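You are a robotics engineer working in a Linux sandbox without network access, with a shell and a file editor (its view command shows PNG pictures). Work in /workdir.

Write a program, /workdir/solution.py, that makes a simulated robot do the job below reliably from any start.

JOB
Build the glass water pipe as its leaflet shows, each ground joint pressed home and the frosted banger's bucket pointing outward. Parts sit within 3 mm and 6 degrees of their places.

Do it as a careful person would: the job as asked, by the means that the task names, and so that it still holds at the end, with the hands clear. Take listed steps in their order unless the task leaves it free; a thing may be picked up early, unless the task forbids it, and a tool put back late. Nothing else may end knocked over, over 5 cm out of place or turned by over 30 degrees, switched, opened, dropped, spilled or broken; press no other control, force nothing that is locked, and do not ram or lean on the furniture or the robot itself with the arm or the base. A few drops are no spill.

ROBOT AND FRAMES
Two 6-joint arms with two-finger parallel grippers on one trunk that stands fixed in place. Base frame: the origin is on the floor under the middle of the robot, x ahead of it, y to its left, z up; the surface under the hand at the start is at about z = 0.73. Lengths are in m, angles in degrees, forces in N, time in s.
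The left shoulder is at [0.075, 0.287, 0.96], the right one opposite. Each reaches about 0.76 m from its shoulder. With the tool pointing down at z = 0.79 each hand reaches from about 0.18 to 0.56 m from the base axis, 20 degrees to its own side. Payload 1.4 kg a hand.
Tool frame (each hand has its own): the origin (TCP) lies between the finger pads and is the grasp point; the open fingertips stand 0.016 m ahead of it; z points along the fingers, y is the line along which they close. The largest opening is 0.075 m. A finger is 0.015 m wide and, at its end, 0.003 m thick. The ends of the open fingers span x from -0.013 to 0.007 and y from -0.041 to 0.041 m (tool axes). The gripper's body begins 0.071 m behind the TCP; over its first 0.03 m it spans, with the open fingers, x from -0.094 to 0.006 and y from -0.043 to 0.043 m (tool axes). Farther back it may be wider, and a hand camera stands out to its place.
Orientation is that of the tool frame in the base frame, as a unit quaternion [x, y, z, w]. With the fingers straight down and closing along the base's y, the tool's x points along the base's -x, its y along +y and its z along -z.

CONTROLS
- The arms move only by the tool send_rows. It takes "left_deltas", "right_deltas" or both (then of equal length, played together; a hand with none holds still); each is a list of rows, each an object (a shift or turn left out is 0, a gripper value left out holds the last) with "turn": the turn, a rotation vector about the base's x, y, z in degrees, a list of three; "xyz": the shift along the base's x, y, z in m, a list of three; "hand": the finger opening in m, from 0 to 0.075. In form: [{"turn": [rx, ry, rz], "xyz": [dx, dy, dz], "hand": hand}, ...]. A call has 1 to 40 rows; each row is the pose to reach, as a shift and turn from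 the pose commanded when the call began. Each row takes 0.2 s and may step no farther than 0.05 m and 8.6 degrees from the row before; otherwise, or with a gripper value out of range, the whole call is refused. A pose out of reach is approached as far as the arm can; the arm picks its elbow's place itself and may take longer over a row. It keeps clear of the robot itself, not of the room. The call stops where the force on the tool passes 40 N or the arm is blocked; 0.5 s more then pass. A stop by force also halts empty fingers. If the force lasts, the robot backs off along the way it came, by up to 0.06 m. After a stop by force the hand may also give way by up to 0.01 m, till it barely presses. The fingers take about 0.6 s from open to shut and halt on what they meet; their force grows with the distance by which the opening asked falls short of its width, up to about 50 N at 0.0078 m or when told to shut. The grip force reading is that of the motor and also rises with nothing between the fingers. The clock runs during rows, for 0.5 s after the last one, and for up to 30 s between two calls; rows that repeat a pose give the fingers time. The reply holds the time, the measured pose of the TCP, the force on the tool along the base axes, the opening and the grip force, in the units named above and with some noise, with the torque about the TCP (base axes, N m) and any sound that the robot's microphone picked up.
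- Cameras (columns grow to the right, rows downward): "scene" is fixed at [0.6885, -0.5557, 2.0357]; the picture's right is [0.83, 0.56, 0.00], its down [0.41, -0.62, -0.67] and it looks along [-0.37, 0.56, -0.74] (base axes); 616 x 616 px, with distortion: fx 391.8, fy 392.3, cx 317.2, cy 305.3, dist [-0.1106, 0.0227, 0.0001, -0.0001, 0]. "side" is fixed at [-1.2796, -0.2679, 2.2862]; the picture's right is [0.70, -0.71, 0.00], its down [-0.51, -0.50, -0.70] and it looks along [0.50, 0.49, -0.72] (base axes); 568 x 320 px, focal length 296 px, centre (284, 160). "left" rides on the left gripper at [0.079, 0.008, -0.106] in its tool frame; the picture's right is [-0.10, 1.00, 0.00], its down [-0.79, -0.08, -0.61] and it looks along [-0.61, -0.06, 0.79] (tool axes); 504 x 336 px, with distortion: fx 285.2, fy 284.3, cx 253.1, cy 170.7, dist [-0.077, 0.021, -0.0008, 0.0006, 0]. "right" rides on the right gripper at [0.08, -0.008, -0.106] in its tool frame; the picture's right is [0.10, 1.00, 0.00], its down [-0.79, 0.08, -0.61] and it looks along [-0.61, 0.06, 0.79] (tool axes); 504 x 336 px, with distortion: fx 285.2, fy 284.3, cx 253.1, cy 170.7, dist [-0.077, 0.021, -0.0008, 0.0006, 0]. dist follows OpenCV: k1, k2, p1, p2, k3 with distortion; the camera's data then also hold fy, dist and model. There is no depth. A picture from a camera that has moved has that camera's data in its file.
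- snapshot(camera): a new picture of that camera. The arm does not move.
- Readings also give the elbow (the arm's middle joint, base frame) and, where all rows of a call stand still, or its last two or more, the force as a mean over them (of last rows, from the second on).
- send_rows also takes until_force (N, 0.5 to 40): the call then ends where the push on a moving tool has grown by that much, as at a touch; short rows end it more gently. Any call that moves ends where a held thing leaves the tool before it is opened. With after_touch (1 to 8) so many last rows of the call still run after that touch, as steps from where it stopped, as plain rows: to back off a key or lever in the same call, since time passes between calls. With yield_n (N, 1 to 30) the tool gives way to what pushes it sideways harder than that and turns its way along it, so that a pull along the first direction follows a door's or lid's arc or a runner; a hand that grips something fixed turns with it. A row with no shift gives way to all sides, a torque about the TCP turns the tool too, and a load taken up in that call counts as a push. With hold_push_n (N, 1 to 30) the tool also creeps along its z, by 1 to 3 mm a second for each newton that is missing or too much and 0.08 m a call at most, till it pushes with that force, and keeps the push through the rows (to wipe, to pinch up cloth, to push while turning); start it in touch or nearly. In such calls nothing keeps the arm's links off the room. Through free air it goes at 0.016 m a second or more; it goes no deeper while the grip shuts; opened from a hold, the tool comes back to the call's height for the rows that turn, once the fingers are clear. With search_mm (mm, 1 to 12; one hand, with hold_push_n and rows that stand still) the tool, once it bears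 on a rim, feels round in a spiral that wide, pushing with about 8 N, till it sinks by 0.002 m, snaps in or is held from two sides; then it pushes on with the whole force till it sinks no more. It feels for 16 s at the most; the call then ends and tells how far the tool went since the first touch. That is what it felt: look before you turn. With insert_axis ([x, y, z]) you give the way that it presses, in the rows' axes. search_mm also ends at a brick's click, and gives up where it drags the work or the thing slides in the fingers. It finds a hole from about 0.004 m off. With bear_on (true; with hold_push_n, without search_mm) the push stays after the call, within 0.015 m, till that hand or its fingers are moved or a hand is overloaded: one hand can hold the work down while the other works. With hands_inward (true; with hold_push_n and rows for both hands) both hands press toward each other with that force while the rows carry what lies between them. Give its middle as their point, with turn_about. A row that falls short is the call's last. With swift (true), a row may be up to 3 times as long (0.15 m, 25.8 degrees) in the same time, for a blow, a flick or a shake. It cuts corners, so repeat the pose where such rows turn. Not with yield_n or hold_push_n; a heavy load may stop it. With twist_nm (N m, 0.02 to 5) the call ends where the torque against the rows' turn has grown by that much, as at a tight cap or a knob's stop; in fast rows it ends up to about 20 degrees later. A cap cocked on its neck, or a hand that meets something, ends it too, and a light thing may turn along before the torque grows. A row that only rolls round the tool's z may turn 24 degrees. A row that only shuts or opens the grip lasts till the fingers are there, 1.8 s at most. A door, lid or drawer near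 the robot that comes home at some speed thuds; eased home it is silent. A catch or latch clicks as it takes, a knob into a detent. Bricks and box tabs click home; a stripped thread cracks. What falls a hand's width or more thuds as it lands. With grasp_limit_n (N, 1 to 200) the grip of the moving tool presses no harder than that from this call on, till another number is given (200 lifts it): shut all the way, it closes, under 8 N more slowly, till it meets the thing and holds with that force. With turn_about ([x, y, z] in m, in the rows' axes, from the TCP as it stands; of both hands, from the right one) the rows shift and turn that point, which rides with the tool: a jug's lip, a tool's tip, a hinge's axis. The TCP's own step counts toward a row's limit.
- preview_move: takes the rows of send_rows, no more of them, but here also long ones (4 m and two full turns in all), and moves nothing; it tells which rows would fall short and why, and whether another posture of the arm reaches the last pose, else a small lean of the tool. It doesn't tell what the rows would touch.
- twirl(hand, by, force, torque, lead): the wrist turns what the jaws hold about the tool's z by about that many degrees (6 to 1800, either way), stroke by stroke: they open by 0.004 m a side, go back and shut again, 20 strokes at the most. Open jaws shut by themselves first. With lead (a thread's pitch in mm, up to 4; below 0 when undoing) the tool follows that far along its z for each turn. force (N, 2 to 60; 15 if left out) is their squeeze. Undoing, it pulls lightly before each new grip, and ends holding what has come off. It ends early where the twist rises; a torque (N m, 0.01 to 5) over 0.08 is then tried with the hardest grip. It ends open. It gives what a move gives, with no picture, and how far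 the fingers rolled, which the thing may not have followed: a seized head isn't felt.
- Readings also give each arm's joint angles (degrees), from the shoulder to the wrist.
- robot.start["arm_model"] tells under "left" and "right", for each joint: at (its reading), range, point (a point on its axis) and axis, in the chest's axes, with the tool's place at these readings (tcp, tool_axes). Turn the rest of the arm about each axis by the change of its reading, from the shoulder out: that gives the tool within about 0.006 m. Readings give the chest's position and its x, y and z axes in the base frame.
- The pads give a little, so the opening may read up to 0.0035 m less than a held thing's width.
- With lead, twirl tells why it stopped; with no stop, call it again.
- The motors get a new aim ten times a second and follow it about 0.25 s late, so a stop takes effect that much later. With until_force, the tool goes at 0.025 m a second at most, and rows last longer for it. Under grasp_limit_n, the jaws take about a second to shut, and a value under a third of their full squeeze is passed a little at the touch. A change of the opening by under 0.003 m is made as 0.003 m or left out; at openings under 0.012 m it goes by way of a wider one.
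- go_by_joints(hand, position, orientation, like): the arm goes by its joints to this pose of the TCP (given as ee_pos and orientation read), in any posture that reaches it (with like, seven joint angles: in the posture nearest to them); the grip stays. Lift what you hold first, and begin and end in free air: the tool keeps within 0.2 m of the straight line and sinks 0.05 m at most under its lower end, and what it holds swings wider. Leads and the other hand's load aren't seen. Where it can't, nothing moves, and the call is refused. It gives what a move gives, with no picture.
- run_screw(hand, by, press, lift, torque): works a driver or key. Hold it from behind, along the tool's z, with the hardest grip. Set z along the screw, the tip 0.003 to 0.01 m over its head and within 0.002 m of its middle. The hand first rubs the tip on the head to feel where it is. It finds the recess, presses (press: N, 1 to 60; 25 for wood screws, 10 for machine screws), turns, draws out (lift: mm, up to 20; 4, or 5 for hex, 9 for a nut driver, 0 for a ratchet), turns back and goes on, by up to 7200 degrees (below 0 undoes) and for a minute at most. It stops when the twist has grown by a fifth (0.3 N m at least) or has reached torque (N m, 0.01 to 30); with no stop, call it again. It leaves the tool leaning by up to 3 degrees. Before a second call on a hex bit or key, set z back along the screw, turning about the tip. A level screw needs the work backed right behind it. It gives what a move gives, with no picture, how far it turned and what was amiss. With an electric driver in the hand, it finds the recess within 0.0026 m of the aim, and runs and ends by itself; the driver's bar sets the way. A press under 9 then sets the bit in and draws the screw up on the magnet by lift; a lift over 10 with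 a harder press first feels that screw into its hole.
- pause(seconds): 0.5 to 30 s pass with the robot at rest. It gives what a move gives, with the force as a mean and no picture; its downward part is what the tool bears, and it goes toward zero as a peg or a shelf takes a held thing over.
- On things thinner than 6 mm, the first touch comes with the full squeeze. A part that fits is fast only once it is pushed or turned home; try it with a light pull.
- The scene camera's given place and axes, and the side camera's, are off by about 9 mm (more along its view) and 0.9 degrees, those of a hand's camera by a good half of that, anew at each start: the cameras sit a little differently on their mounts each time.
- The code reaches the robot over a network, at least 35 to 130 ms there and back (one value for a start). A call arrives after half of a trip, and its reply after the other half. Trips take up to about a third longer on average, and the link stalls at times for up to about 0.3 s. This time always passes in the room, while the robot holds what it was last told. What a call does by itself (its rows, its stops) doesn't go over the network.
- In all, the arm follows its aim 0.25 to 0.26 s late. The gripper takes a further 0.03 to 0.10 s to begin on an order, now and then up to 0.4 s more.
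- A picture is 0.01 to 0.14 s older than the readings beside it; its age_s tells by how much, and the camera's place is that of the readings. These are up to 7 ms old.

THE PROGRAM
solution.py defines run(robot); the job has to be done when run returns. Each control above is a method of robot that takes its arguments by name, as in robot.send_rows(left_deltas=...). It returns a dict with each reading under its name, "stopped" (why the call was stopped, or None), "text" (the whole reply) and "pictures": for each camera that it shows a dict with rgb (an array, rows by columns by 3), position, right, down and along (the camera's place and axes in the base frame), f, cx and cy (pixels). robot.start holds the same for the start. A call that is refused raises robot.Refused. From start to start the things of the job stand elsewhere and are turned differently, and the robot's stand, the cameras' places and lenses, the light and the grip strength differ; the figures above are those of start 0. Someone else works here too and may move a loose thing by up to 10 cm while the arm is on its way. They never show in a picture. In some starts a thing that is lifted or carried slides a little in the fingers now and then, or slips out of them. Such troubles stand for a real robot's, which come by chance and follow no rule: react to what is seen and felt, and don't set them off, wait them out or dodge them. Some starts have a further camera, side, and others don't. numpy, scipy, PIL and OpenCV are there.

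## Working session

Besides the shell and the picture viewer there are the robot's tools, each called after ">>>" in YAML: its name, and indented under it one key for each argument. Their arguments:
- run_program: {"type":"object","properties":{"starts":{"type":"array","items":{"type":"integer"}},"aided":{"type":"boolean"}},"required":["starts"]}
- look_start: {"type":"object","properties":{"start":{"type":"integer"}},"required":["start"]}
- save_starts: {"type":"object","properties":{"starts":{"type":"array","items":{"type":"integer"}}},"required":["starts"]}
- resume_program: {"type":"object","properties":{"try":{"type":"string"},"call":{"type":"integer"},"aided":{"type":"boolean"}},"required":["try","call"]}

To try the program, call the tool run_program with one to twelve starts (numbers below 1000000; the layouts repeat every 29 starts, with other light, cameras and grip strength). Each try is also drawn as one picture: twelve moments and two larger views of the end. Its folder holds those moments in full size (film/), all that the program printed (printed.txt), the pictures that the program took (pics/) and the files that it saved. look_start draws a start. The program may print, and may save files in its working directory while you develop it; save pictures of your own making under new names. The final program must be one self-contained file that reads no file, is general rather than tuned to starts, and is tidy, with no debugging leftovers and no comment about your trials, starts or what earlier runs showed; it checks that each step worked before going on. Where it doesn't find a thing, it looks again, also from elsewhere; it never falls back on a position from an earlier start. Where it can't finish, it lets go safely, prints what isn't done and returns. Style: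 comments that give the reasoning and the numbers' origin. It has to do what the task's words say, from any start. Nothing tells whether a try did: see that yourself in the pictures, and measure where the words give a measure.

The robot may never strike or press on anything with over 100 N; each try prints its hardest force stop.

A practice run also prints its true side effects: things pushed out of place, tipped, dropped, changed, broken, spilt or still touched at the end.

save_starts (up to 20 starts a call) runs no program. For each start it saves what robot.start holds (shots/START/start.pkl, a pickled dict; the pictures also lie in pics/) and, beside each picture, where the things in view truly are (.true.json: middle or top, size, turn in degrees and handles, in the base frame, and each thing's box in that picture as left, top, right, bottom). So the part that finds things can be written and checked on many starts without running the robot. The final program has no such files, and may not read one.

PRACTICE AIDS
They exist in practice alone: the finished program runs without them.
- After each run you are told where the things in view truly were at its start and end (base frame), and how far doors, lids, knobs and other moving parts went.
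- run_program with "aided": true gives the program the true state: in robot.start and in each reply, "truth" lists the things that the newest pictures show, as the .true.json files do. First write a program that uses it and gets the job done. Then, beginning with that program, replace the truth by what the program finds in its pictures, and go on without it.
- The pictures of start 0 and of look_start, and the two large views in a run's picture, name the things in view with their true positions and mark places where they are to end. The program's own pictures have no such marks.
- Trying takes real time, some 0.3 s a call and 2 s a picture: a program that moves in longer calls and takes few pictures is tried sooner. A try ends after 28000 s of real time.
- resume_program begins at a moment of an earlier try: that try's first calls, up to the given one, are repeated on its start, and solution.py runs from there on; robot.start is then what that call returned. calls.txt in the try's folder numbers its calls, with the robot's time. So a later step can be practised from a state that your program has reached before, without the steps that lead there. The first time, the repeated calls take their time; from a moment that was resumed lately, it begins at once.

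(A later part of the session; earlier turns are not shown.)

```bash
cd /workdir; ls -ld --time-style=full-iso runs/*
```

```text
drwxr-xr-x 3 agent agent 4096 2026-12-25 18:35:29.141425381 +0000 runs/002_start1
drwxr-xr-x 4 agent agent 4096 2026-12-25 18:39:46.845436250 +0000 runs/004_start0
drwxr-xr-x 4 agent agent 4096 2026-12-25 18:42:39.781443544 +0000 runs/005_start10
drwxr-xr-x 4 agent agent 4096 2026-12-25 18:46:20.829452868 +0000 runs/006_start10
drwxr-xr-x 4 agent agent 4096 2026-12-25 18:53:20.745470579 +0000 runs/007_start10
drwxr-xr-x 4 agent agent 4096 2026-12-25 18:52:15.713467836 +0000 runs/007_start2
drwxr-xr-x 4 agent agent 4096 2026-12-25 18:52:13.465467741 +0000 runs/007_start4
drwxr-xr-x 4 agent agent 4096 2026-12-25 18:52:56.901469573 +0000 runs/007_start5
drwxr-xr-x 4 agent agent 4096 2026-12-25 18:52:14.657467791 +0000 runs/007_start6
drwxr-xr-x 4 agent agent 4096 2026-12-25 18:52:11.613467663 +0000 runs/007_start9
```

```bash
cd /workdir; python3 - <<'E'
from geo0 import *
from mont import mont
S=snaps('007_start10')
mont([p['rgb'][...,::-1] for p in S[8:]],3,flip=True,scale=1,labels=range(99),out='/tmp/b.png')
S=snaps('007_start4')
g=lambda im:(255*(im/255.)**.6).astype('u1')
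mont([g(S[i]['rgb'][...,::-1]) for i in(0,2,3,4)],2,flip=False,scale=1.8,labels=range(99))
print([(p['h'],p['read'][p['h']+'_opening']) for p in S])
E
```

```text
[('left', 0.075), ('left', 0.05), ('left', 0.025), ('left', 0.0), ('right', 0.075), ('right', 0.05), ('right', 0.025), ('right', 0.0)]
```

View /tmp/a.png

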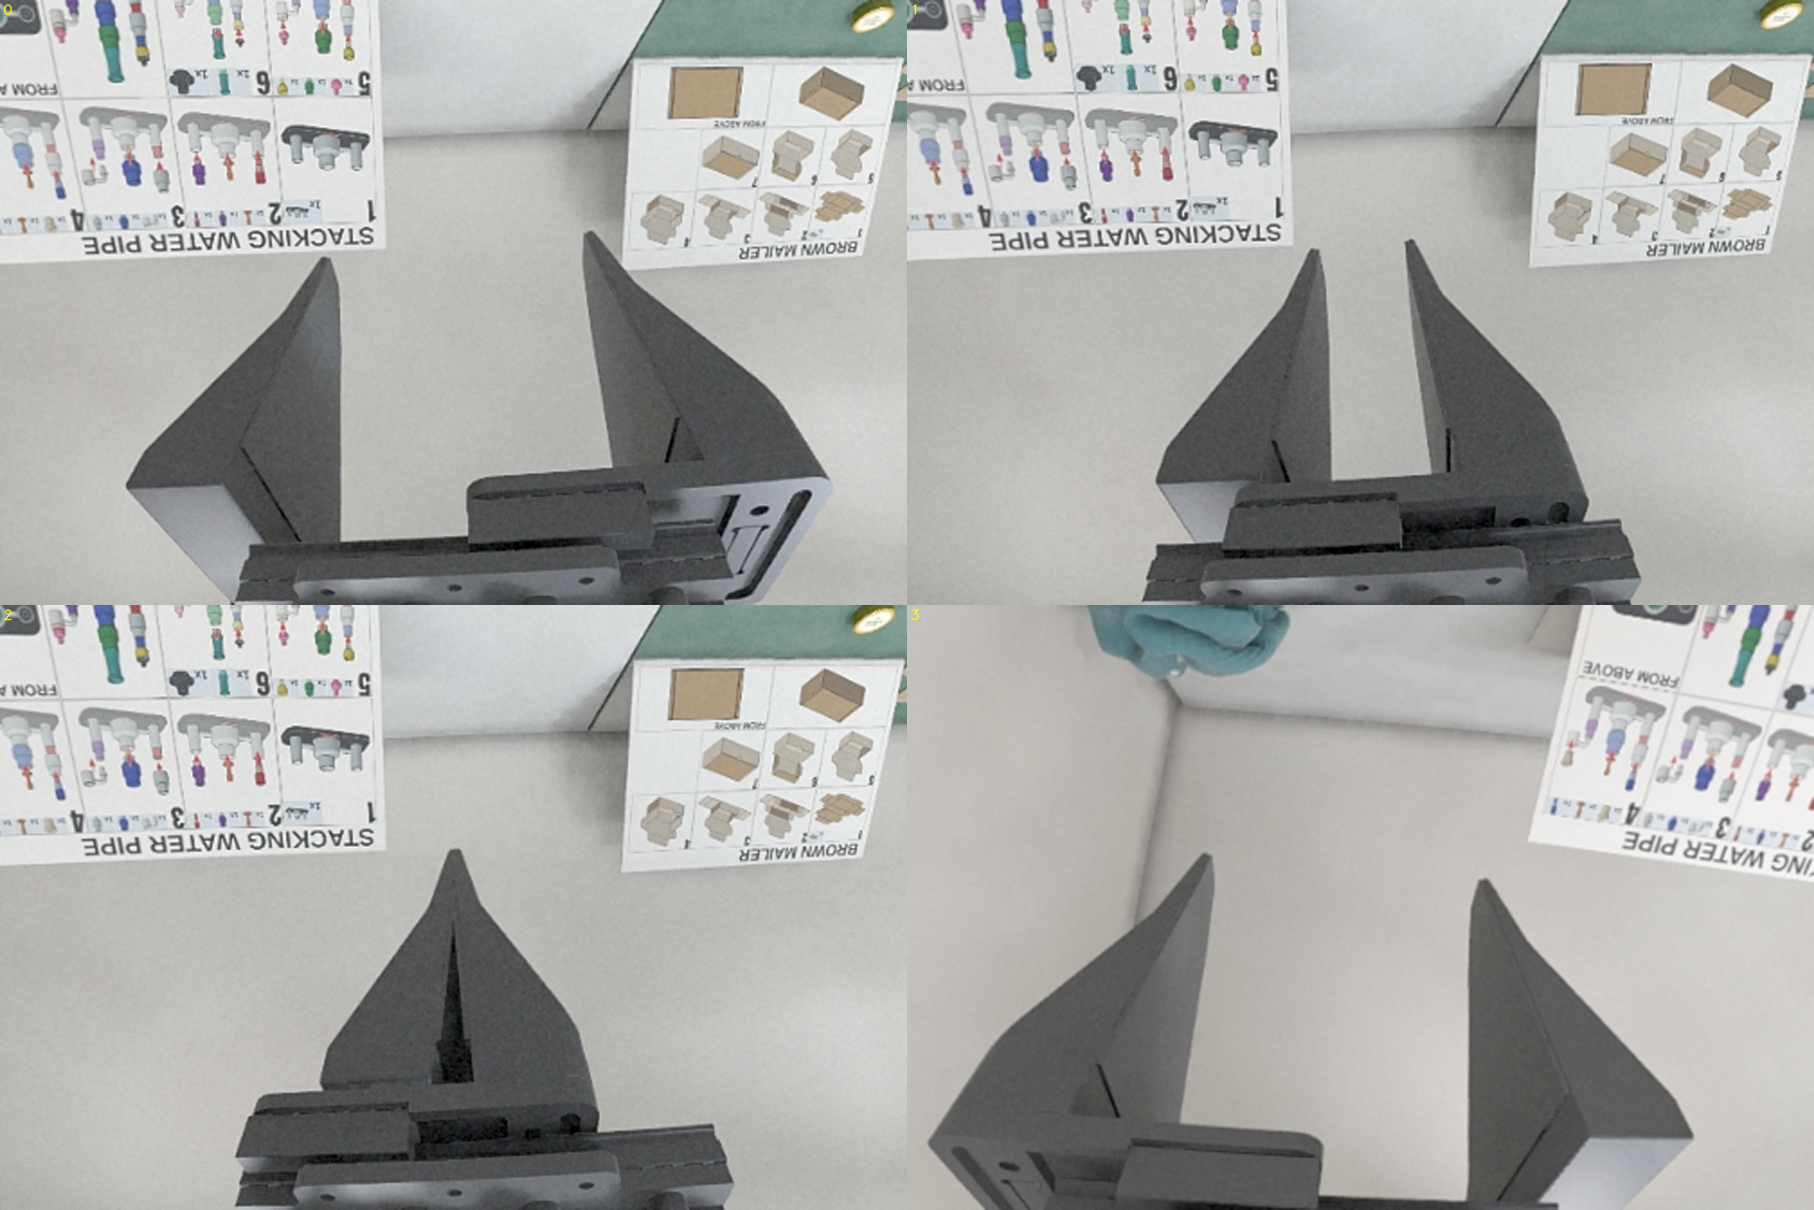

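View /tmp/b.png

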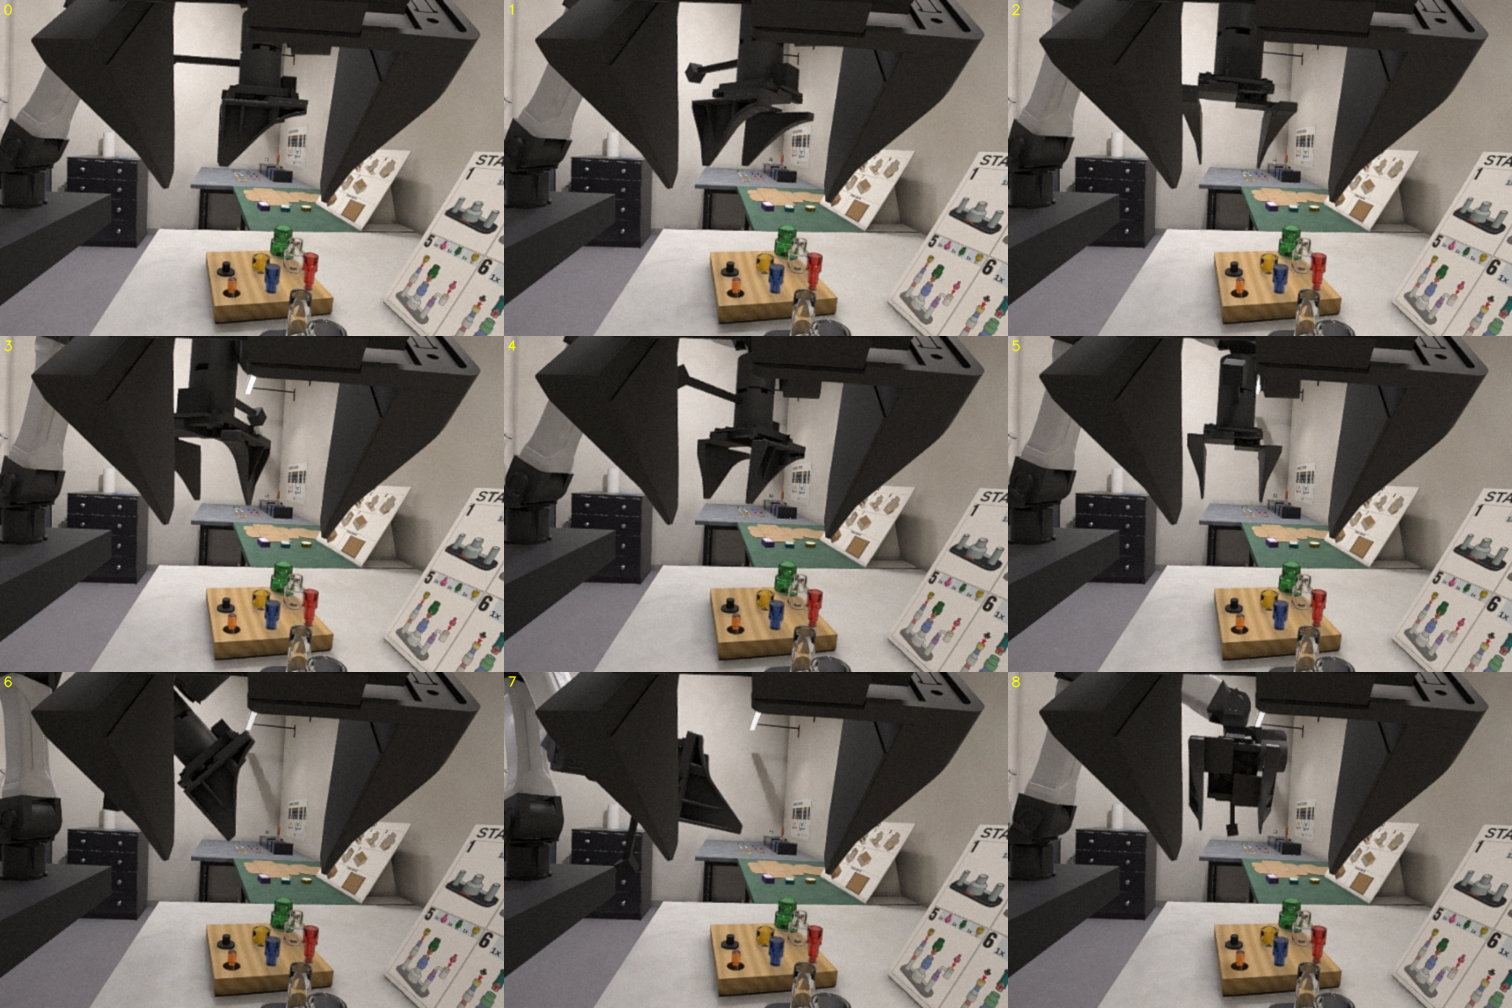

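```bash
cd /workdir; cat > t4.py <<'E'
from geo0 import *
from mont import mont
from scipy.optimize import least_squares
NOM={'left':np.array([[-0.0978,-0.788,-0.6079,0.0792],[0.9952,-0.0784,-0.0585,0.0077],[-0.0015,-0.6107,0.7919,-0.1068],[0,0,0,1]])}
G=[]
for s in(10,2,4,5,6,9):
    S=snaps(f'007_start{s}')[:8]
    for V in(S[:4],S[4:]):
        h=V[0]['h'];Tm=[inv(T4(R.from_quat(p['read'][h+'_orientation']).as_matrix(),p['read'][h+'_ee_pos']))@campose(p) for p in V[1:]]
        Tm=Tm[0]@ex(np.mean([lg(inv(Tm[0])@t) for t in Tm],0));print(s,h,lg(Tm))
        for p in V: p['o']=p['read'][h+'_opening'];p['lum']=cv2.GaussianBlur(p['rgb'].astype('f').mean(2),(0,0),.6)
        G.append(dict(V=V,h=h,Tn=Tm,T=Tm.copy(),s=1 if h=='left' else -1))
# tips for a first guess
for g in G:
    obs=[]
    for p in g['V'][:3]:
        m=(p['lum']<.5*np.percentile(p['lum'],75)).astype('u1');m=cv2.morphologyEx(m,cv2.MORPH_OPEN,np.ones((3,3)));n,lab=cv2.connectedComponents(m);m=lab==np.bincount(lab[-5:][lab[-5:]>0]).argmax()
        if p['o']>.07: m=np.isin(lab,np.unique(lab[-3:][lab[-3:]>0]))
        top=np.where(m.any(0),m.argmax(0),999);t=[]
        mid=250
        for a,b in((100,mid),(mid,400)):
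            y=top[a:b].min();xs=np.flatnonzero(top[a:b]<=y+1)+a;t.append((xs.mean(),y))
        obs.append(t)
    X=np.array([[[.005,-p['o']/2-.0012,.016],[.005,p['o']/2+.0012,.016]] for p in g['V'][:2]]);obs=np.array(obs[:2])
    o=least_squares(lambda v:(proj(g['V'][0],ap(inv(T4(p=v)@g['Tn']),X))-obs).ravel(),np.zeros(3),loss='soft_l1');g['T']=T4(p=o.x)@g['Tn'];print(o.x*1e3,np.abs(o.fun).max())
pickle.dump(G,open('fing.pkl','wb'))
g=G[4];p=g['V'][0]
def back(uv,axis,val):
    xy=cv2.undistortPoints(np.array([uv],float)[None],np.array([[p['f'],0,p['cx']],[0,p['fy'],p['cy']],[0,0,1]]),p['dist'])[0,0];d=g['T'][:3,:3]@[*xy,1];c=g['T'][:3,3];return (c+d*(val-c[axis])/d[axis])*1e3
for uv in[(322,258),(285,315),(150,452),(128,487),(590,231),(635,283),(770,388),(830,478),(468,490)]: print('near',back(np.array(uv)/1.8-.22,0,.006))
for uv,s in[((331,260),-1),((338,285),-1),((340,400),-1),((340,540),-1),((585,236),1),((584,262),1),((598,360),1),((612,465),1)]: print('inner',back(np.array(uv)/1.8-.22,1,s*.0375))
E
python3 t4.py
```

```text
10 left [ 0.0791  0.0076 -0.1068 -0.498  -0.5456  1.6041]
10 right [ 0.0803 -0.0074 -0.1066 -0.535  -0.4812  1.4177]
2 left [ 0.0787  0.008  -0.1066 -0.4949 -0.5474  1.6005]
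2 right [ 0.0799 -0.0085 -0.1064 -0.5322 -0.4848  1.4146]
4 left [ 0.0789  0.0081 -0.1065 -0.4965 -0.5461  1.6013]
4 right [ 0.0799 -0.0083 -0.1063 -0.5325 -0.4834  1.4155]
5 left [ 0.0788  0.0074 -0.1066 -0.498  -0.5458  1.6005]
5 right [ 0.0801 -0.0075 -0.1067 -0.5347 -0.4822  1.4144]
6 left [ 0.079   0.0077 -0.1067 -0.4958 -0.5476  1.6009]
6 right [ 0.0797 -0.0067 -0.1062 -0.5321 -0.4854  1.4156]
9 left [ 0.0788  0.0073 -0.1068 -0.4974 -0.5471  1.6012]
9 right [ 0.0801 -0.0067 -0.1063 -0.5347 -0.4839  1.4152]
[-1.1485 -3.0511  8.3397] 157.38929855654743
[-4.4416 -2.9959  6.4316] 0.9973275234754908
[-9.1767  3.379   4.5999] 0.7519457299468968
[-3.5897  3.884   3.3576] 0.46871407763154593
[ 1.8373 -0.5654 -5.6196] 0.80752633495635
[1.4043 5.3866 3.4188] 1.450867592609569
[ 5.5077  2.451  10.4605] 162.2239586599346
[ 3.9582 -4.2725 -0.8632] 0.3232470908189953
[-3.8189  1.7917  6.3317] 1.0933333022644547
[-5.9917  5.2749  9.0759] 160.07241659165578
[-1.2275 -3.1824 11.0881] 161.21938338187516
[-3.3459 -2.4285  5.1959] 0.6290386036666575
near [  6.     -38.6136  13.5227]
near [  6.     -42.6397 -12.5463]
near [  6.     -59.1305 -53.242 ]
near [  6.     -59.7507 -60.9981]
near [ 6.     38.5885 15.982 ]
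near [  6.      43.9977 -10.6186]
near [  6.      59.552  -47.2103]
near [  6.      59.9923 -66.9561]
near [  6.       2.2502 -64.3662]
inner [  2.7531 -37.5     17.3572]
inner [ -6.3302 -37.5     17.19  ]
inner [-29.0712 -37.5     -9.7217]
inner [-51.4297 -37.5    -41.5113]
inner [ 3.8387 37.5    17.0696]
inner [-4.6181 37.5    16.307 ]
inner [-21.4005  37.5     -8.3249]
inner [-37.6506  37.5    -31.7091]
```

```bash
cd /workdir; cat > t5.py <<'E'
from geo0 import *
from mont import mont
from scipy.optimize import least_squares
G=pickle.load(open('fing.pkl','rb'))
# shape (mm), for the left gripper; side -1 (A) and +1 (B)
ZO={-1:[13,5,-3,-9,-13,-25,-40,-50,-54,-60],1:[13,5,-3,-9,-13,-25,-40,-46,-50,-64]}
ZI=[16,8,0,-10,-20,-30,-40]
sh=np.r_[[1.6,3,4.5,5,5.3,10,17,21,22,22.3],[1.6,3,4.5,6,7,12,19,21.5,22,22.4],[6,0],[6,0],[-7,-14,-21,-29,-36,-43,-50],[-6,-10,-16,-22,-30,-36,-42],[0,0],[3,3],[-64.3,6]]
def curves(sh,o,s):
    Xs=[];Os=[]
    def add(P,out,n):
        P=np.array(P,float);t=(np.arange(n)+.5)/n;X=(P[:-1,None]*(1-t[:,None])+P[1:,None]*t[:,None]).reshape(-1,3);Xs.append(np.c_[X,np.repeat(np.diff(P,axis=0),n,0),np.tile(out,(len(X),1))])
    for k,sd in enumerate((-1,1)):
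        z=np.array(ZO[sd],float);y=sh[10*k:10*k+10];x=sh[20+2*k]+sh[21+2*k]*z/60
        add(np.c_[x,sd*(y+o*500),z],[0,sd,0],3)
        add(np.c_[sh[24+7*k:31+7*k],np.full(7,sd*(o*500+sh[38+k])),ZI],[0,-sd,0],3)
        add([[sh[40+k],sd*(o*500+.5),16],[sh[40+k],sd*(o*500+1.5),16]],[1,0,1],2)
    add([[sh[43],o*500-30,sh[42]],[sh[43],o*500-12,sh[42]]],[0,0,1],5)
    A=np.vstack(Xs)*1e-3*np.tile([1,s,1],3);return A[:,:3],A[:,3:6]/np.linalg.norm(A[:,3:6],axis=1)[:,None],A[:,6:]*1e3
def assoc(g,sh,L):
    A=[]
    for p in g['V']:
        X,Tn,out=curves(sh,p['o'],g['s']);u,n=normals(p,inv(g['T']),X,Tn,out);s=np.arange(-L-3,L+3.01,.5);uv=u[:,None]+n[:,None]*s[:,None]
        Fl=sample(p['lum'],uv);thr=np.percentile(p['lum'],75);F=np.clip(Fl/thr,.4,.75)
        D=F[:,10:]-F[:,:-10];j=(D-.08*abs(s[5:-5])/L).argmax(1);good=(D.max(1)>.25)&(u[:,1]<330)&(u[:,0]>5)&(u[:,0]<498)
        inner=abs(out[:,1])>.5;inner&=np.sign(out[:,1])!=np.sign(X[:,1]+1e-9*np.sign(X[:,1]))
        if p['o']<.02: good&=(abs(X[:,1])>.0016)&(abs(out[:,1])>.5)&~inner
        if p['o']<.04: good[-5:]=False
        d=np.zeros(len(u))
        for a in np.flatnonzero(good):
            w=np.maximum(Fl[a,j[a]+1:j[a]+11]-Fl[a,j[a]:j[a]+10],0)**2;d[a]=(w*(s[j[a]:j[a]+10]+.25)).sum()/(w.sum()+1e-9)
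        A.append((np.flatnonzero(good),(u+n*d[:,None])[good],n[good]))
    return A
def res(g,T,sh):
    return np.concatenate([((proj(p,ap(inv(T),curves(sh,p['o'],g['s'])[0][i]))-e)*n).sum(1) for p,(i,e,n) in zip(g['V'],g['A'])])
SG=np.array([.005]*3+[.01]*3)
def fit(g,sh,Ls):
    for L in Ls:
        g['A']=assoc(g,sh,L);o=least_squares(lambda v:np.r_[res(g,g['Tn']@ex(v),sh),v/SG*max(.3,L/8)],lg(inv(g['Tn'])@g['T']),loss='cauchy',f_scale=max(.4,L/6));g['T']=g['Tn']@ex(o.x)
for g in G: g['T']=g['Tn'].copy();fit(g,sh,(40,30,20,10,6))
sh0=sh.copy();N=len(sh)
for it in range(7):
    H=np.eye(N)/25*.09;b=(sh-sh0)/25*.09;st=[]
    for g in G:
        v=lg(inv(g['Tn'])@g['T']);r=res(g,g['T'],sh);w=1/(1+(r/(1 if it<2 else .4))**2)
        Jc=np.array([(res(g,g['Tn']@ex(v+np.eye(6)[i]*1e-5),sh)-r)/1e-5 for i in range(6)]).T;Jg=np.array([(res(g,g['T'],sh+np.eye(N)[i]*.01)-r)/.01 for i in range(N)]).T
        Hc=Jc.T@(w[:,None]*Jc)+np.diag(.09/SG**2);Hx=Jg.T@(w[:,None]*Jc);K=Hx@np.linalg.inv(Hc);H+=Jg.T@(w[:,None]*Jg)-K@Hx.T;b+=Jg.T@(w*r)-K@(Jc.T@(w*r)+.09*v/SG**2)
    sh=sh-np.linalg.solve(H,b)
    for g in G: fit(g,sh,(6,3))
print(np.round(sh,2).tolist())
ims=[]
for g in G:
    print(g['h'],len(res(g,g['T'],sh)),'%.2f'%np.median(abs(res(g,g['T'],sh))),(g['T']-g['Tn'])[:3,3]*1e3,np.degrees(lg(inv(g['Tn'])@g['T'])[3:]))
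    p=g['V'][0];im=p['rgb'][...,::-1].copy()
    for u in proj(p,ap(inv(g['T']),curves(sh,p['o'],g['s'])[0])): cv2.circle(im,tuple(np.round(u).astype(int).tolist()),1,(0,255,0),-1)
    ims.append(im)
mont(ims[:4],2,scale=1.3)
E
python3 t5.py
```

```text
[1.4, 2.69, 4.12, 5.15, 5.95, 10.91, 17.23, 21.35, 22.99, 23.0, 2.26, 3.77, 5.25, 6.43, 7.32, 12.53, 19.09, 21.7, 22.87, 23.45, 8.87, -0.14, 9.1, 1.52, -9.07, -16.69, -22.49, -28.55, -34.91, -41.3, -48.89, -8.06, -15.56, -21.06, -26.14, -31.73, -37.74, -42.81, 0.39, 0.99, 7.39, 7.3, -62.86, 8.28]
left 342 0.38 [ 0.8358 -3.2745  8.4142] [-0.1392  0.4587 -0.4846]
right 333 0.35 [-1.4705 -2.1015  5.3259] [-0.0404 -0.6332 -0.1956]
left 335 0.34 [-6.22    3.1753  3.5263] [-0.1158  0.3569  0.1947]
right 334 0.35 [-1.338   3.2694  2.2058] [ 0.1351 -0.0251  0.1312]
left 334 0.32 [ 4.2448  0.7072 -6.7529] [ 0.0491 -0.271   0.5233]
right 335 0.35 [4.0511 4.0837 2.1798] [-0.0478  0.2918 -0.3206]
left 345 0.32 [ 6.4195  4.0307 10.3273] [ 0.164  -0.2516 -0.4474]
right 326 0.30 [ 7.1255 -2.3878 -2.129 ] [-0.1486 -0.9521  0.055 ]
left 341 0.33 [-1.3543  1.4577  4.8796] [0.0949 0.3333 0.3313]
right 335 0.37 [-3.5981  3.3252  8.7773] [-0.2312  0.3436  0.126 ]
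left 340 0.40 [-1.0636 -5.4769  9.5242] [1.0058 1.1834 0.3929]
right 335 0.36 [-1.6959 -2.9118  3.5199] [ 0.4608 -0.0562  0.2504]
```

View /tmp/a.png

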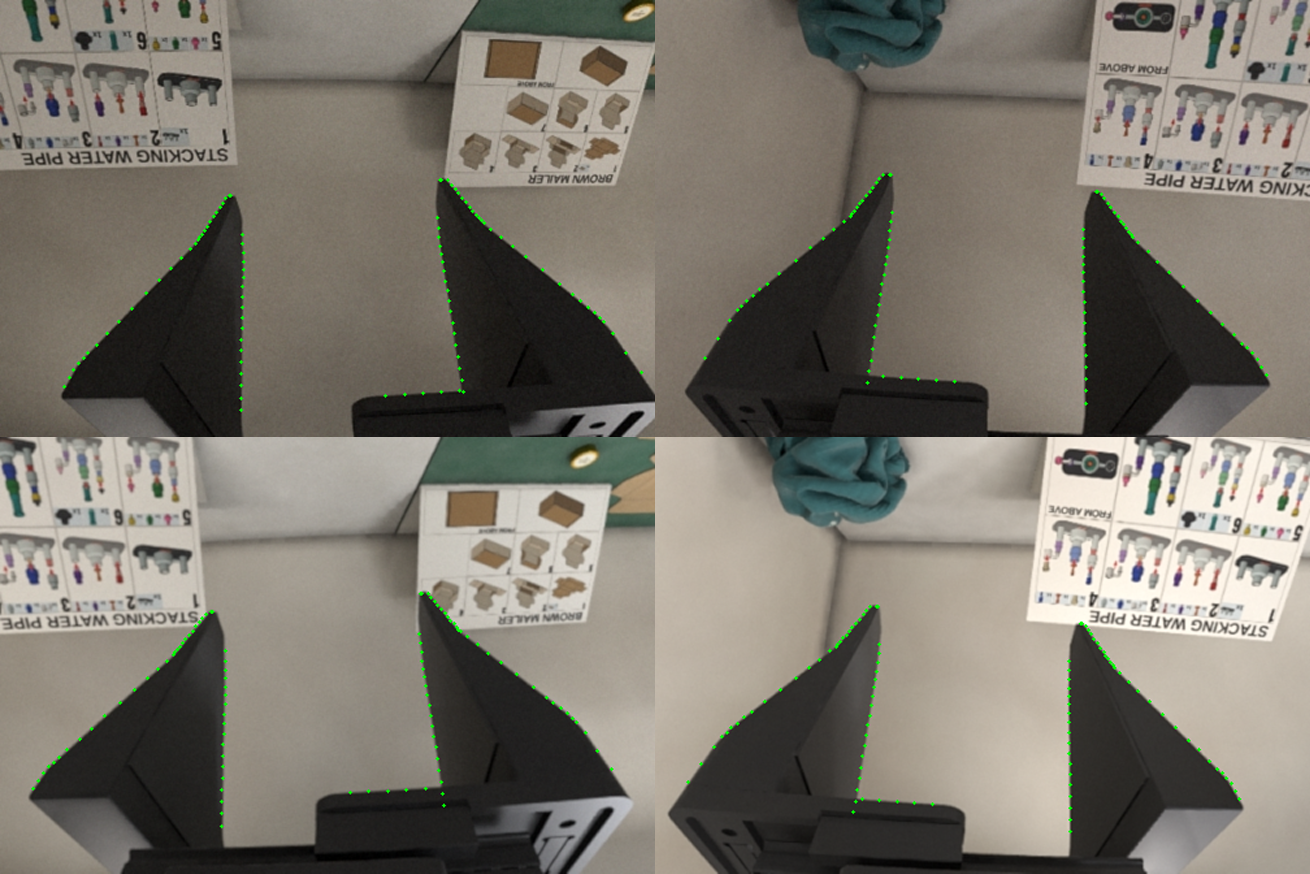

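```bash
cd /workdir; cat > t6.py <<'E'
from geo0 import *
from mont import mont
from scipy.optimize import least_squares
G=pickle.load(open('fing.pkl','rb'))
for s in range(29):
    if s in(10,2,4,5,6,9):continue
    st=pickle.load(open(f'shots/{s}/start.pkl','rb'))
    for h in('left','right'):
        p=dict(st['pictures'][h]);p['o']=st[h+'_opening'];p['lum']=cv2.GaussianBlur(p['rgb'].astype('f').mean(2),(0,0),.6)
        Tm=inv(T4(R.from_quat(st[h+'_orientation']).as_matrix(),st[h+'_ee_pos']))@campose(p);G.append(dict(V=[p],h=h,Tn=Tm,T=Tm.copy(),s=1 if h=='left' else -1))
# polylines of the left gripper, y measured from the finger's own face; (side, outward, points)
PL=[(-1,[0,-1,0],[[7,-1.5,10],[7,-4.1,-7],[7,-5.9,-16],[7,-17.2,-44],[7,-22.5,-56],[7,-23,-63]]),
    (1,[0,1,0],[[7,2.3,10],[7,5.2,-7],[7,6.8,-15],[7,19,-44],[7,22.5,-52],[7,23.4,-66]]),
    (-1,[0,1,0],[[5,0,12],[-7,0,12]]),(1,[0,-1,0],[[5,0,12],[-7,0,12]]),
    (-1,[0,1,0],[[-10,0,11],[-17,0,3],[-29,0,-14],[-42,0,-34],[-49,0,-43]]),(1,[0,-1,0],[[-10,0,11],[-16,0,3],[-27,0,-14],[-38,0,-33]]),
    (-1,[1,0,1],[[6,-.3,12],[6,-1.2,12]]),(1,[1,0,1],[[6,.4,12],[6,1.4,12]]),(1,[0,0,1],[[7,-30,-67],[7,-14,-67]])]
sh=np.concatenate([np.ravel(p[2]) for p in PL]).astype(float)
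W=[];SD=[];OUT=[];DW=[];k=0;NV=len(sh)//3;ID=[]
for c,(sd,out,P) in enumerate(PL):
    for i in range(len(P)-1):
        n=int(np.clip(np.linalg.norm(np.subtract(P[i+1],P[i]))/2.5,2,8))
        for t in(np.arange(n)+.5)/n:
            w=np.zeros(NV);w[k+i]=1-t;w[k+i+1]=t;W.append(w);d=np.zeros(NV);d[k+i]=-1;d[k+i+1]=1;DW.append(d);SD.append(sd);OUT.append(out);ID.append(c)
    k+=len(P)
W,DW,SD,OUT,ID=map(np.array,(W,DW,SD,OUT,ID))
def curves(sh,o,s):
    V=sh.reshape(-1,3)*1e-3;X=W@V;X[:,1]+=SD*o/2;Tn=DW@V;m=np.array([1,s,1]);return X*m,Tn*m/np.linalg.norm(Tn,axis=1)[:,None],OUT*m
def assoc(g,sh,L):
    A=[]
    for p in g['V']:
        X,Tn,out=curves(sh,p['o'],g['s']);u,n=normals(p,inv(g['T']),X,Tn,out);s=np.arange(-L-3,L+3.01,.5);uv=u[:,None]+n[:,None]*s[:,None]
        Fl=sample(p['lum'],uv);thr=np.percentile(p['lum'],75);F=np.clip(Fl/thr,.4,.75)
        D=F[:,10:]-F[:,:-10];j=(D-.08*abs(s[5:-5])/L).argmax(1);good=(D.max(1)>.25)&(u[:,1]<330)&(u[:,0]>5)&(u[:,0]<498)
        if p['o']<.02: good&=ID<2
        if p['o']<.04: good&=ID<8
        d=np.zeros(len(u))
        for a in np.flatnonzero(good):
            w=np.maximum(Fl[a,j[a]+1:j[a]+11]-Fl[a,j[a]:j[a]+10],0)**2;d[a]=(w*(s[j[a]:j[a]+10]+.25)).sum()/(w.sum()+1e-9)
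        A.append((np.flatnonzero(good),(u+n*d[:,None])[good],n[good]))
    return A
def res(g,T,sh):
    return np.concatenate([((proj(p,ap(inv(T),curves(sh,p['o'],g['s'])[0][i]))-e)*n).sum(1) for p,(i,e,n) in zip(g['V'],g['A'])])
SG=np.array([.005]*3+[.008]*3)
def fit(g,sh,Ls):
    for L in Ls:
        g['A']=assoc(g,sh,L);o=least_squares(lambda v:np.r_[res(g,g['Tn']@ex(v),sh),v/SG*max(.3,L/8)],lg(inv(g['Tn'])@g['T']),loss='cauchy',f_scale=max(.4,L/6));g['T']=g['Tn']@ex(o.x)
for g in G: g['T']=g['Tn'].copy();fit(g,sh,(40,30,20,10,6))
sh0=sh.copy();N=len(sh)
for it in range(10):
    H=np.eye(N)/16*.09;b=(sh-sh0)/16*.09;st=[]
    for g in G:
        v=lg(inv(g['Tn'])@g['T']);r=res(g,g['T'],sh);w=1/(1+(r/(1 if it<2 else .4))**2)
        if it>2 and np.median(abs(r))>.6:continue
        Jc=np.array([(res(g,g['Tn']@ex(v+np.eye(6)[i]*1e-5),sh)-r)/1e-5 for i in range(6)]).T;Jg=np.array([(res(g,g['T'],sh+np.eye(N)[i]*.01)-r)/.01 for i in range(N)]).T
        Hc=Jc.T@(w[:,None]*Jc)+np.diag(.3/SG**2);Hx=Jg.T@(w[:,None]*Jc);K=Hx@np.linalg.inv(Hc);H+=Jg.T@(w[:,None]*Jg)-K@Hx.T;b+=Jg.T@(w*r)-K@(Jc.T@(w*r)+.3*v/SG**2)
    sh=sh-np.linalg.solve(H,b)
    for g in G: fit(g,sh,(6,3))
k=0
for sd,out,P in PL: print(sd,out,np.round(sh.reshape(-1,3)[k:k+len(P)],1).tolist());k+=len(P)
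D=np.array([np.r_[(g['T']-g['Tn'])[:3,3]*1e3,np.degrees(lg(inv(g['Tn'])@g['T'])[3:]),np.median(abs(res(g,g['T'],sh)))]*[1,g['s'],1,1,g['s'],g['s'],1] for g in G])
print(D[:12]);print(D.mean(0),D.std(0),np.sort(D[:,6])[-5:])
E
time python3 t6.py
```

```text
-1 [0, -1, 0] [[8.2, -2.4, 9.7], [8.2, -5.9, -10.5], [8.3, -6.8, -15.9], [8.5, -17.9, -42.9], [8.4, -23.8, -56.4], [8.2, -23.9, -63.2]]
1 [0, 1, 0] [[8.0, 1.5, 9.9], [8.1, 4.5, -7.8], [7.7, 6.1, -14.8], [6.6, 21.3, -48.5], [6.6, 22.3, -53.1], [6.2, 22.7, -66.1]]
-1 [0, 1, 0] [[5.5, -1.0, 14.9], [-6.4, -0.8, 13.9]]
1 [0, -1, 0] [[6.7, -0.6, 14.1], [-6.1, -0.5, 15.2]]
-1 [0, 1, 0] [[-8.9, -0.8, 9.8], [-17.4, -0.8, 0.2], [-30.1, -1.6, -13.9], [-46.8, -2.7, -32.3], [-53.2, -3.1, -39.9]]
1 [0, -1, 0] [[-9.4, -0.6, 9.9], [-17.4, -0.7, 0.1], [-29.5, 0.1, -13.3], [-43.3, 1.1, -28.3]]
-1 [1, 0, 1] [[5.7, -1.1, 11.2], [6.2, -1.0, 12.5]]
1 [1, 0, 1] [[6.3, 2.3, 11.6], [6.0, 2.6, 11.0]]
1 [0, 0, 1] [[8.3, -30.1, -65.9], [8.2, -14.0, -65.8]]
[[ 0.4217 -3.5091  6.0697 -0.4566  0.0989 -0.4008  0.1891]
 [-1.946   1.9017  2.9769 -0.3087  0.2428  0.2342  0.2023]
 [-7.0235  2.8568  1.1261 -0.1949 -0.0143  0.1761  0.2112]
 [-1.8429 -3.5045 -0.1041 -0.137  -0.3448 -0.1042  0.2048]
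 [ 3.7896  0.535  -9.0109 -0.22   -0.6305  0.5853  0.2116]
 [ 3.6653 -4.2558 -0.0994 -0.3862 -0.6694  0.3745  0.1948]
 [ 5.8827  3.7338  7.9265 -0.0814 -0.5884 -0.411   0.1749]
 [ 6.6718  2.1493 -4.423  -0.4206  0.6122 -0.0436  0.2044]
 [-2.0485  1.2172  2.4723 -0.0541 -0.0517  0.3458  0.1981]
 [-4.1882 -3.6553  6.3729 -0.458  -0.697  -0.0767  0.1751]
 [-1.8027 -5.6076  7.0737  0.869   0.7553  0.4818  0.2011]
 [-2.182   2.7277  1.2022  0.1904 -0.3306 -0.1791  0.1862]]
[ 0.027   0.1384 -0.0171 -0.0104  0.0066 -0.0254  0.1137] [4.0157 3.0307 4.8472 0.3214 0.3931 0.2862 0.0506] [0.2044 0.2048 0.2112 0.2116 0.2212]
real	0m19.477s
user	0m26.145s
sys	0m0.176s
```

```bash
cd /workdir; cat > e4.py <<'E'
def run(robot):
    d=Dev(robot);h='left'
    d.move(h,(.42,.2,.95),tool(-20,30))
    p=np.array([.46,.1,.90]);d.move(h,p,tool(-25,30))
    def show(tag):
        q=np.radians(np.array(d.last[h+'_joint angles'])[[0,1,3,4,5,6]]);pp,M=d.pose(h)
        print(tag,'cmd',np.round((d.cmd[h][0]-p)*1e3,1),'got',np.round((pp-p)*1e3,1),'rot',np.round(np.degrees(R.from_matrix(M@d.cmd[h][1].T).as_rotvec()),1),'dq',np.round(np.degrees(ik(h,*d.cmd[h])-q),1),'F',d.last[h+'_contact_force'])
    show('arr')
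    for k in range(3): d.last=robot.pause(seconds=.5);show('pause')
    for ax in range(3):
        for s in(1,2,3,4,6,4,3,2,1,0,-2,0):
            d.move(h,p+np.eye(3)[ax]*s*1e-3);show('step')
    for k in range(2):
        d.move(h,p+[0,0,.03]);show('up');d.move(h,p,step=.005);show('slow');d.last=robot.pause(seconds=1);show('pause')
        d.move(h,p+[0,0,.03]);show('up');d.move(h,p,hold=3);show('hold')
E
./mk.sh e4.py
```

```text
(no output)
```

>>> run_program:
  starts: [2]

```text
start 2: the program ran to its end; ended at 52 s after 51 calls; force stops 0; side effects: none; picture: runs/008_start2/film.png
truly, at the start (base frame, m): honeycomb diffuser middle [0.443, 0.205, 0.757], turned -108.0 degrees; honeycomb diffuser middle [0.483, -0.364, 0.757], turned -95.0 degrees; long downstem middle [0.561, 0.168, 0.774], turned -108.0 degrees; reclaim catcher middle [0.619, -0.24, 0.771], turned -95.0 degrees; blue chamber middle [0.606, -0.375, 0.778], turned -95.0 degrees; small ash catcher middle [0.582, 0.233, 0.777], turned -108.0 degrees; frosted banger middle [0.555, -0.259, 0.765], turned -95.0 degrees; short downstem middle [0.502, 0.187, 0.766], turned -108.0 degrees; green chamber middle [0.602, 0.298, 0.778], turned -108.0 degrees; round bowl middle [0.523, 0.252, 0.762], turned -107.0 degrees; straight mouthpiece middle [0.612, -0.308, 0.787], turned -95.0 degrees; first bamboo rack middle [0.523, 0.252, 0.744], turned -108.0 degrees; second bamboo rack middle [0.551, -0.302, 0.744], turned -95.0 degrees
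truly, at the end (base frame, m): honeycomb diffuser middle [0.443, 0.205, 0.757], turned -108.0 degrees; honeycomb diffuser middle [0.483, -0.364, 0.757], turned -95.0 degrees; long downstem middle [0.561, 0.168, 0.774], turned -108.0 degrees; reclaim catcher middle [0.619, -0.24, 0.771], turned -95.0 degrees; blue chamber middle [0.606, -0.375, 0.778], turned -95.0 degrees; small ash catcher middle [0.582, 0.233, 0.777], turned -108.0 degrees; frosted banger middle [0.555, -0.259, 0.765], turned -95.0 degrees; short downstem middle [0.502, 0.187, 0.766], turned -108.0 degrees; green chamber middle [0.602, 0.298, 0.778], turned -108.0 degrees; round bowl middle [0.523, 0.252, 0.762], turned -107.0 degrees; straight mouthpiece middle [0.612, -0.308, 0.787], turned -95.0 degrees; pipe base middle [0.548, -0.03, 0.772], turned -90.0 degrees; first bamboo rack middle [0.523, 0.252, 0.744], turned -108.0 degrees; pipe leaflet middle [0.817, -0.06, 0.863], turned -96.0 degrees; second bamboo rack middle [0.551, -0.302, 0.744], turned -95.0 degrees
  0.3 -0. ] dq [ 0.  -0.1  0.2 -0.4  0.2 -0.1] F [-0.6, -0.6, 0.0]
step cmd [0. 0. 2.] got [-1.   0.2  0.7] rot [-0.   0.5 -0. ] dq [ 0.  -0.2  0.1 -0.3  0.2 -0.1] F [0.1, 0.6, -1.0]
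step cmd [0. 0. 3.] got [-0.9  0.1  0.7] rot [-0.   0.5 -0. ] dq [ 0.  -0.3 -0.1 -0.1  0.2 -0.1] F [-0.2, -0.2, -0.7]
step cmd [0. 0. 4.] got [0.  1.2 2.2] rot [0.1 0.4 0.1] dq [ 0.2 -0.3  0.1 -0.3  0.3  0. ] F [-1.9, 1.2, -1.6]
step cmd [0. 0. 6.] got [-1.1  1.5  2.7] rot [0.1 0.7 0.1] dq [ 0.2 -0.3 -0.2 -0.   0.3  0. ] F [3.9, -1.8, -0.5]
step cmd [0. 0. 4.] got [-1.4  0.7  2.1] rot [ 0.1  0.6 -0. ] dq [ 0.  -0.2  0.1 -0.5  0.2  0. ] F [0.5, -0.2, -0.1]
step cmd [0. 0. 3.] got [-1.1 -0.2  2.3] rot [ 0.   0.6 -0.1] dq [ 0.  -0.2  0.2 -0.6  0.2 -0.1] F [-2.4, 2.3, -0.5]
step cmd [0. 0. 2.] got [-0.4  0.2  2.5] rot [-0.   0.5 -0. ] dq [ 0.  -0.1  0.4 -0.7  0.2  0. ] F [-0.7, 0.1, 1.2]
step cmd [0. 0. 1.] got [0.1 0.  2.6] rot [-0.   0.3 -0. ] dq [ 0.  -0.   0.5 -0.7  0.2  0. ] F [1.0, -0.6, 0.2]
step cmd [0. 0. 0.] got [ 0.  -0.3  2.2] rot [-0.1  0.2 -0. ] dq [ 0.   0.   0.6 -0.8  0.2 -0.1] F [0.7, 0.0, 0.3]
step cmd [ 0.  0. -2.] got [0.  0.2 0.2] rot [-0.1  0.2 -0. ] dq [ 0.1  0.1  0.4 -0.6  0.2 -0.1] F [-0.6, 0.6, -1.4]
step cmd [0. 0. 0.] got [-0.4 -0.2  0.3] rot [-0.1  0.2 -0. ] dq [ 0.   0.   0.1 -0.3  0.2  0. ] F [-1.4, 0.7, -0.1]
up cmd [ 0.  0. 30.] got [-0.6  0.3 25.8] rot [ 0.1  0.6 -0. ] dq [ 0.  -0.5 -0.  -0.   0.2  0. ] F [0.0, 0.8, -1.7]
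slow cmd [0. 0. 0.] got [ 0.8 -0.8  3.3] rot [-0.1  0.1 -0. ] dq [ 0.   0.   0.8 -0.7  0.2  0. ] F [0.0, -0.4, -0.3]
pause cmd [0. 0. 0.] got [ 0.7 -0.7  3.3] rot [-0.1  0.1 -0. ] dq [ 0.   0.   0.8 -0.7  0.2  0. ] F [-0.2, 0.2, 0.8]
up cmd [ 0.  0. 30.] got [-0.7  0.1 24.1] rot [ 0.2  0.8 -0.1] dq [ 0.  -0.7 -0.  -0.   0.2  0. ] F [0.1, 0.9, -1.2]
hold cmd [0. 0. 0.] got [ 0.8 -0.6  3.4] rot [-0.2 -0.1 -0. ] dq [ 0.   0.1  0.6 -0.5  0.2  0. ] F [0.1, 0.0, 1.2]
up cmd [ 0.  0. 30.] got [-2.7  0.6 23.4] rot [ 0.2  1.  -0.1] dq [-0.1 -0.4 -0.5  0.1  0.2  0. ] F [-2.7, 1.9, -1.5]
slow cmd [0. 0. 0.] got [ 0.9 -1.4  3.5] rot [-0.2  0.  -0. ] dq [-0.1  0.   0.7 -0.6  0.2  0. ] F [2.9, -0.6, 0.6]
pause cmd [0. 0. 0.] got [ 0.8 -0.2  2.8] rot [-0.1  0.1 -0. ] dq [ 0.1  0.   0.6 -0.6  0.2  0. ] F [0.1, -0.8, 0.4]
up cmd [ 0.  0. 30.] got [-0.7  0.6 25.1] rot [0.2 0.8 0. ] dq [ 0.1 -0.6 -0.  -0.1  0.2  0. ] F [-0.9, 0.7, -1.6]
hold cmd [0. 0. 0.] got [0.6 0.6 5.4] rot [-0.2 -0.1 -0. ] dq [ 0.1  0.4  0.6 -0.8  0.2  0. ] F [0.2, -0.7, 0.3]
```

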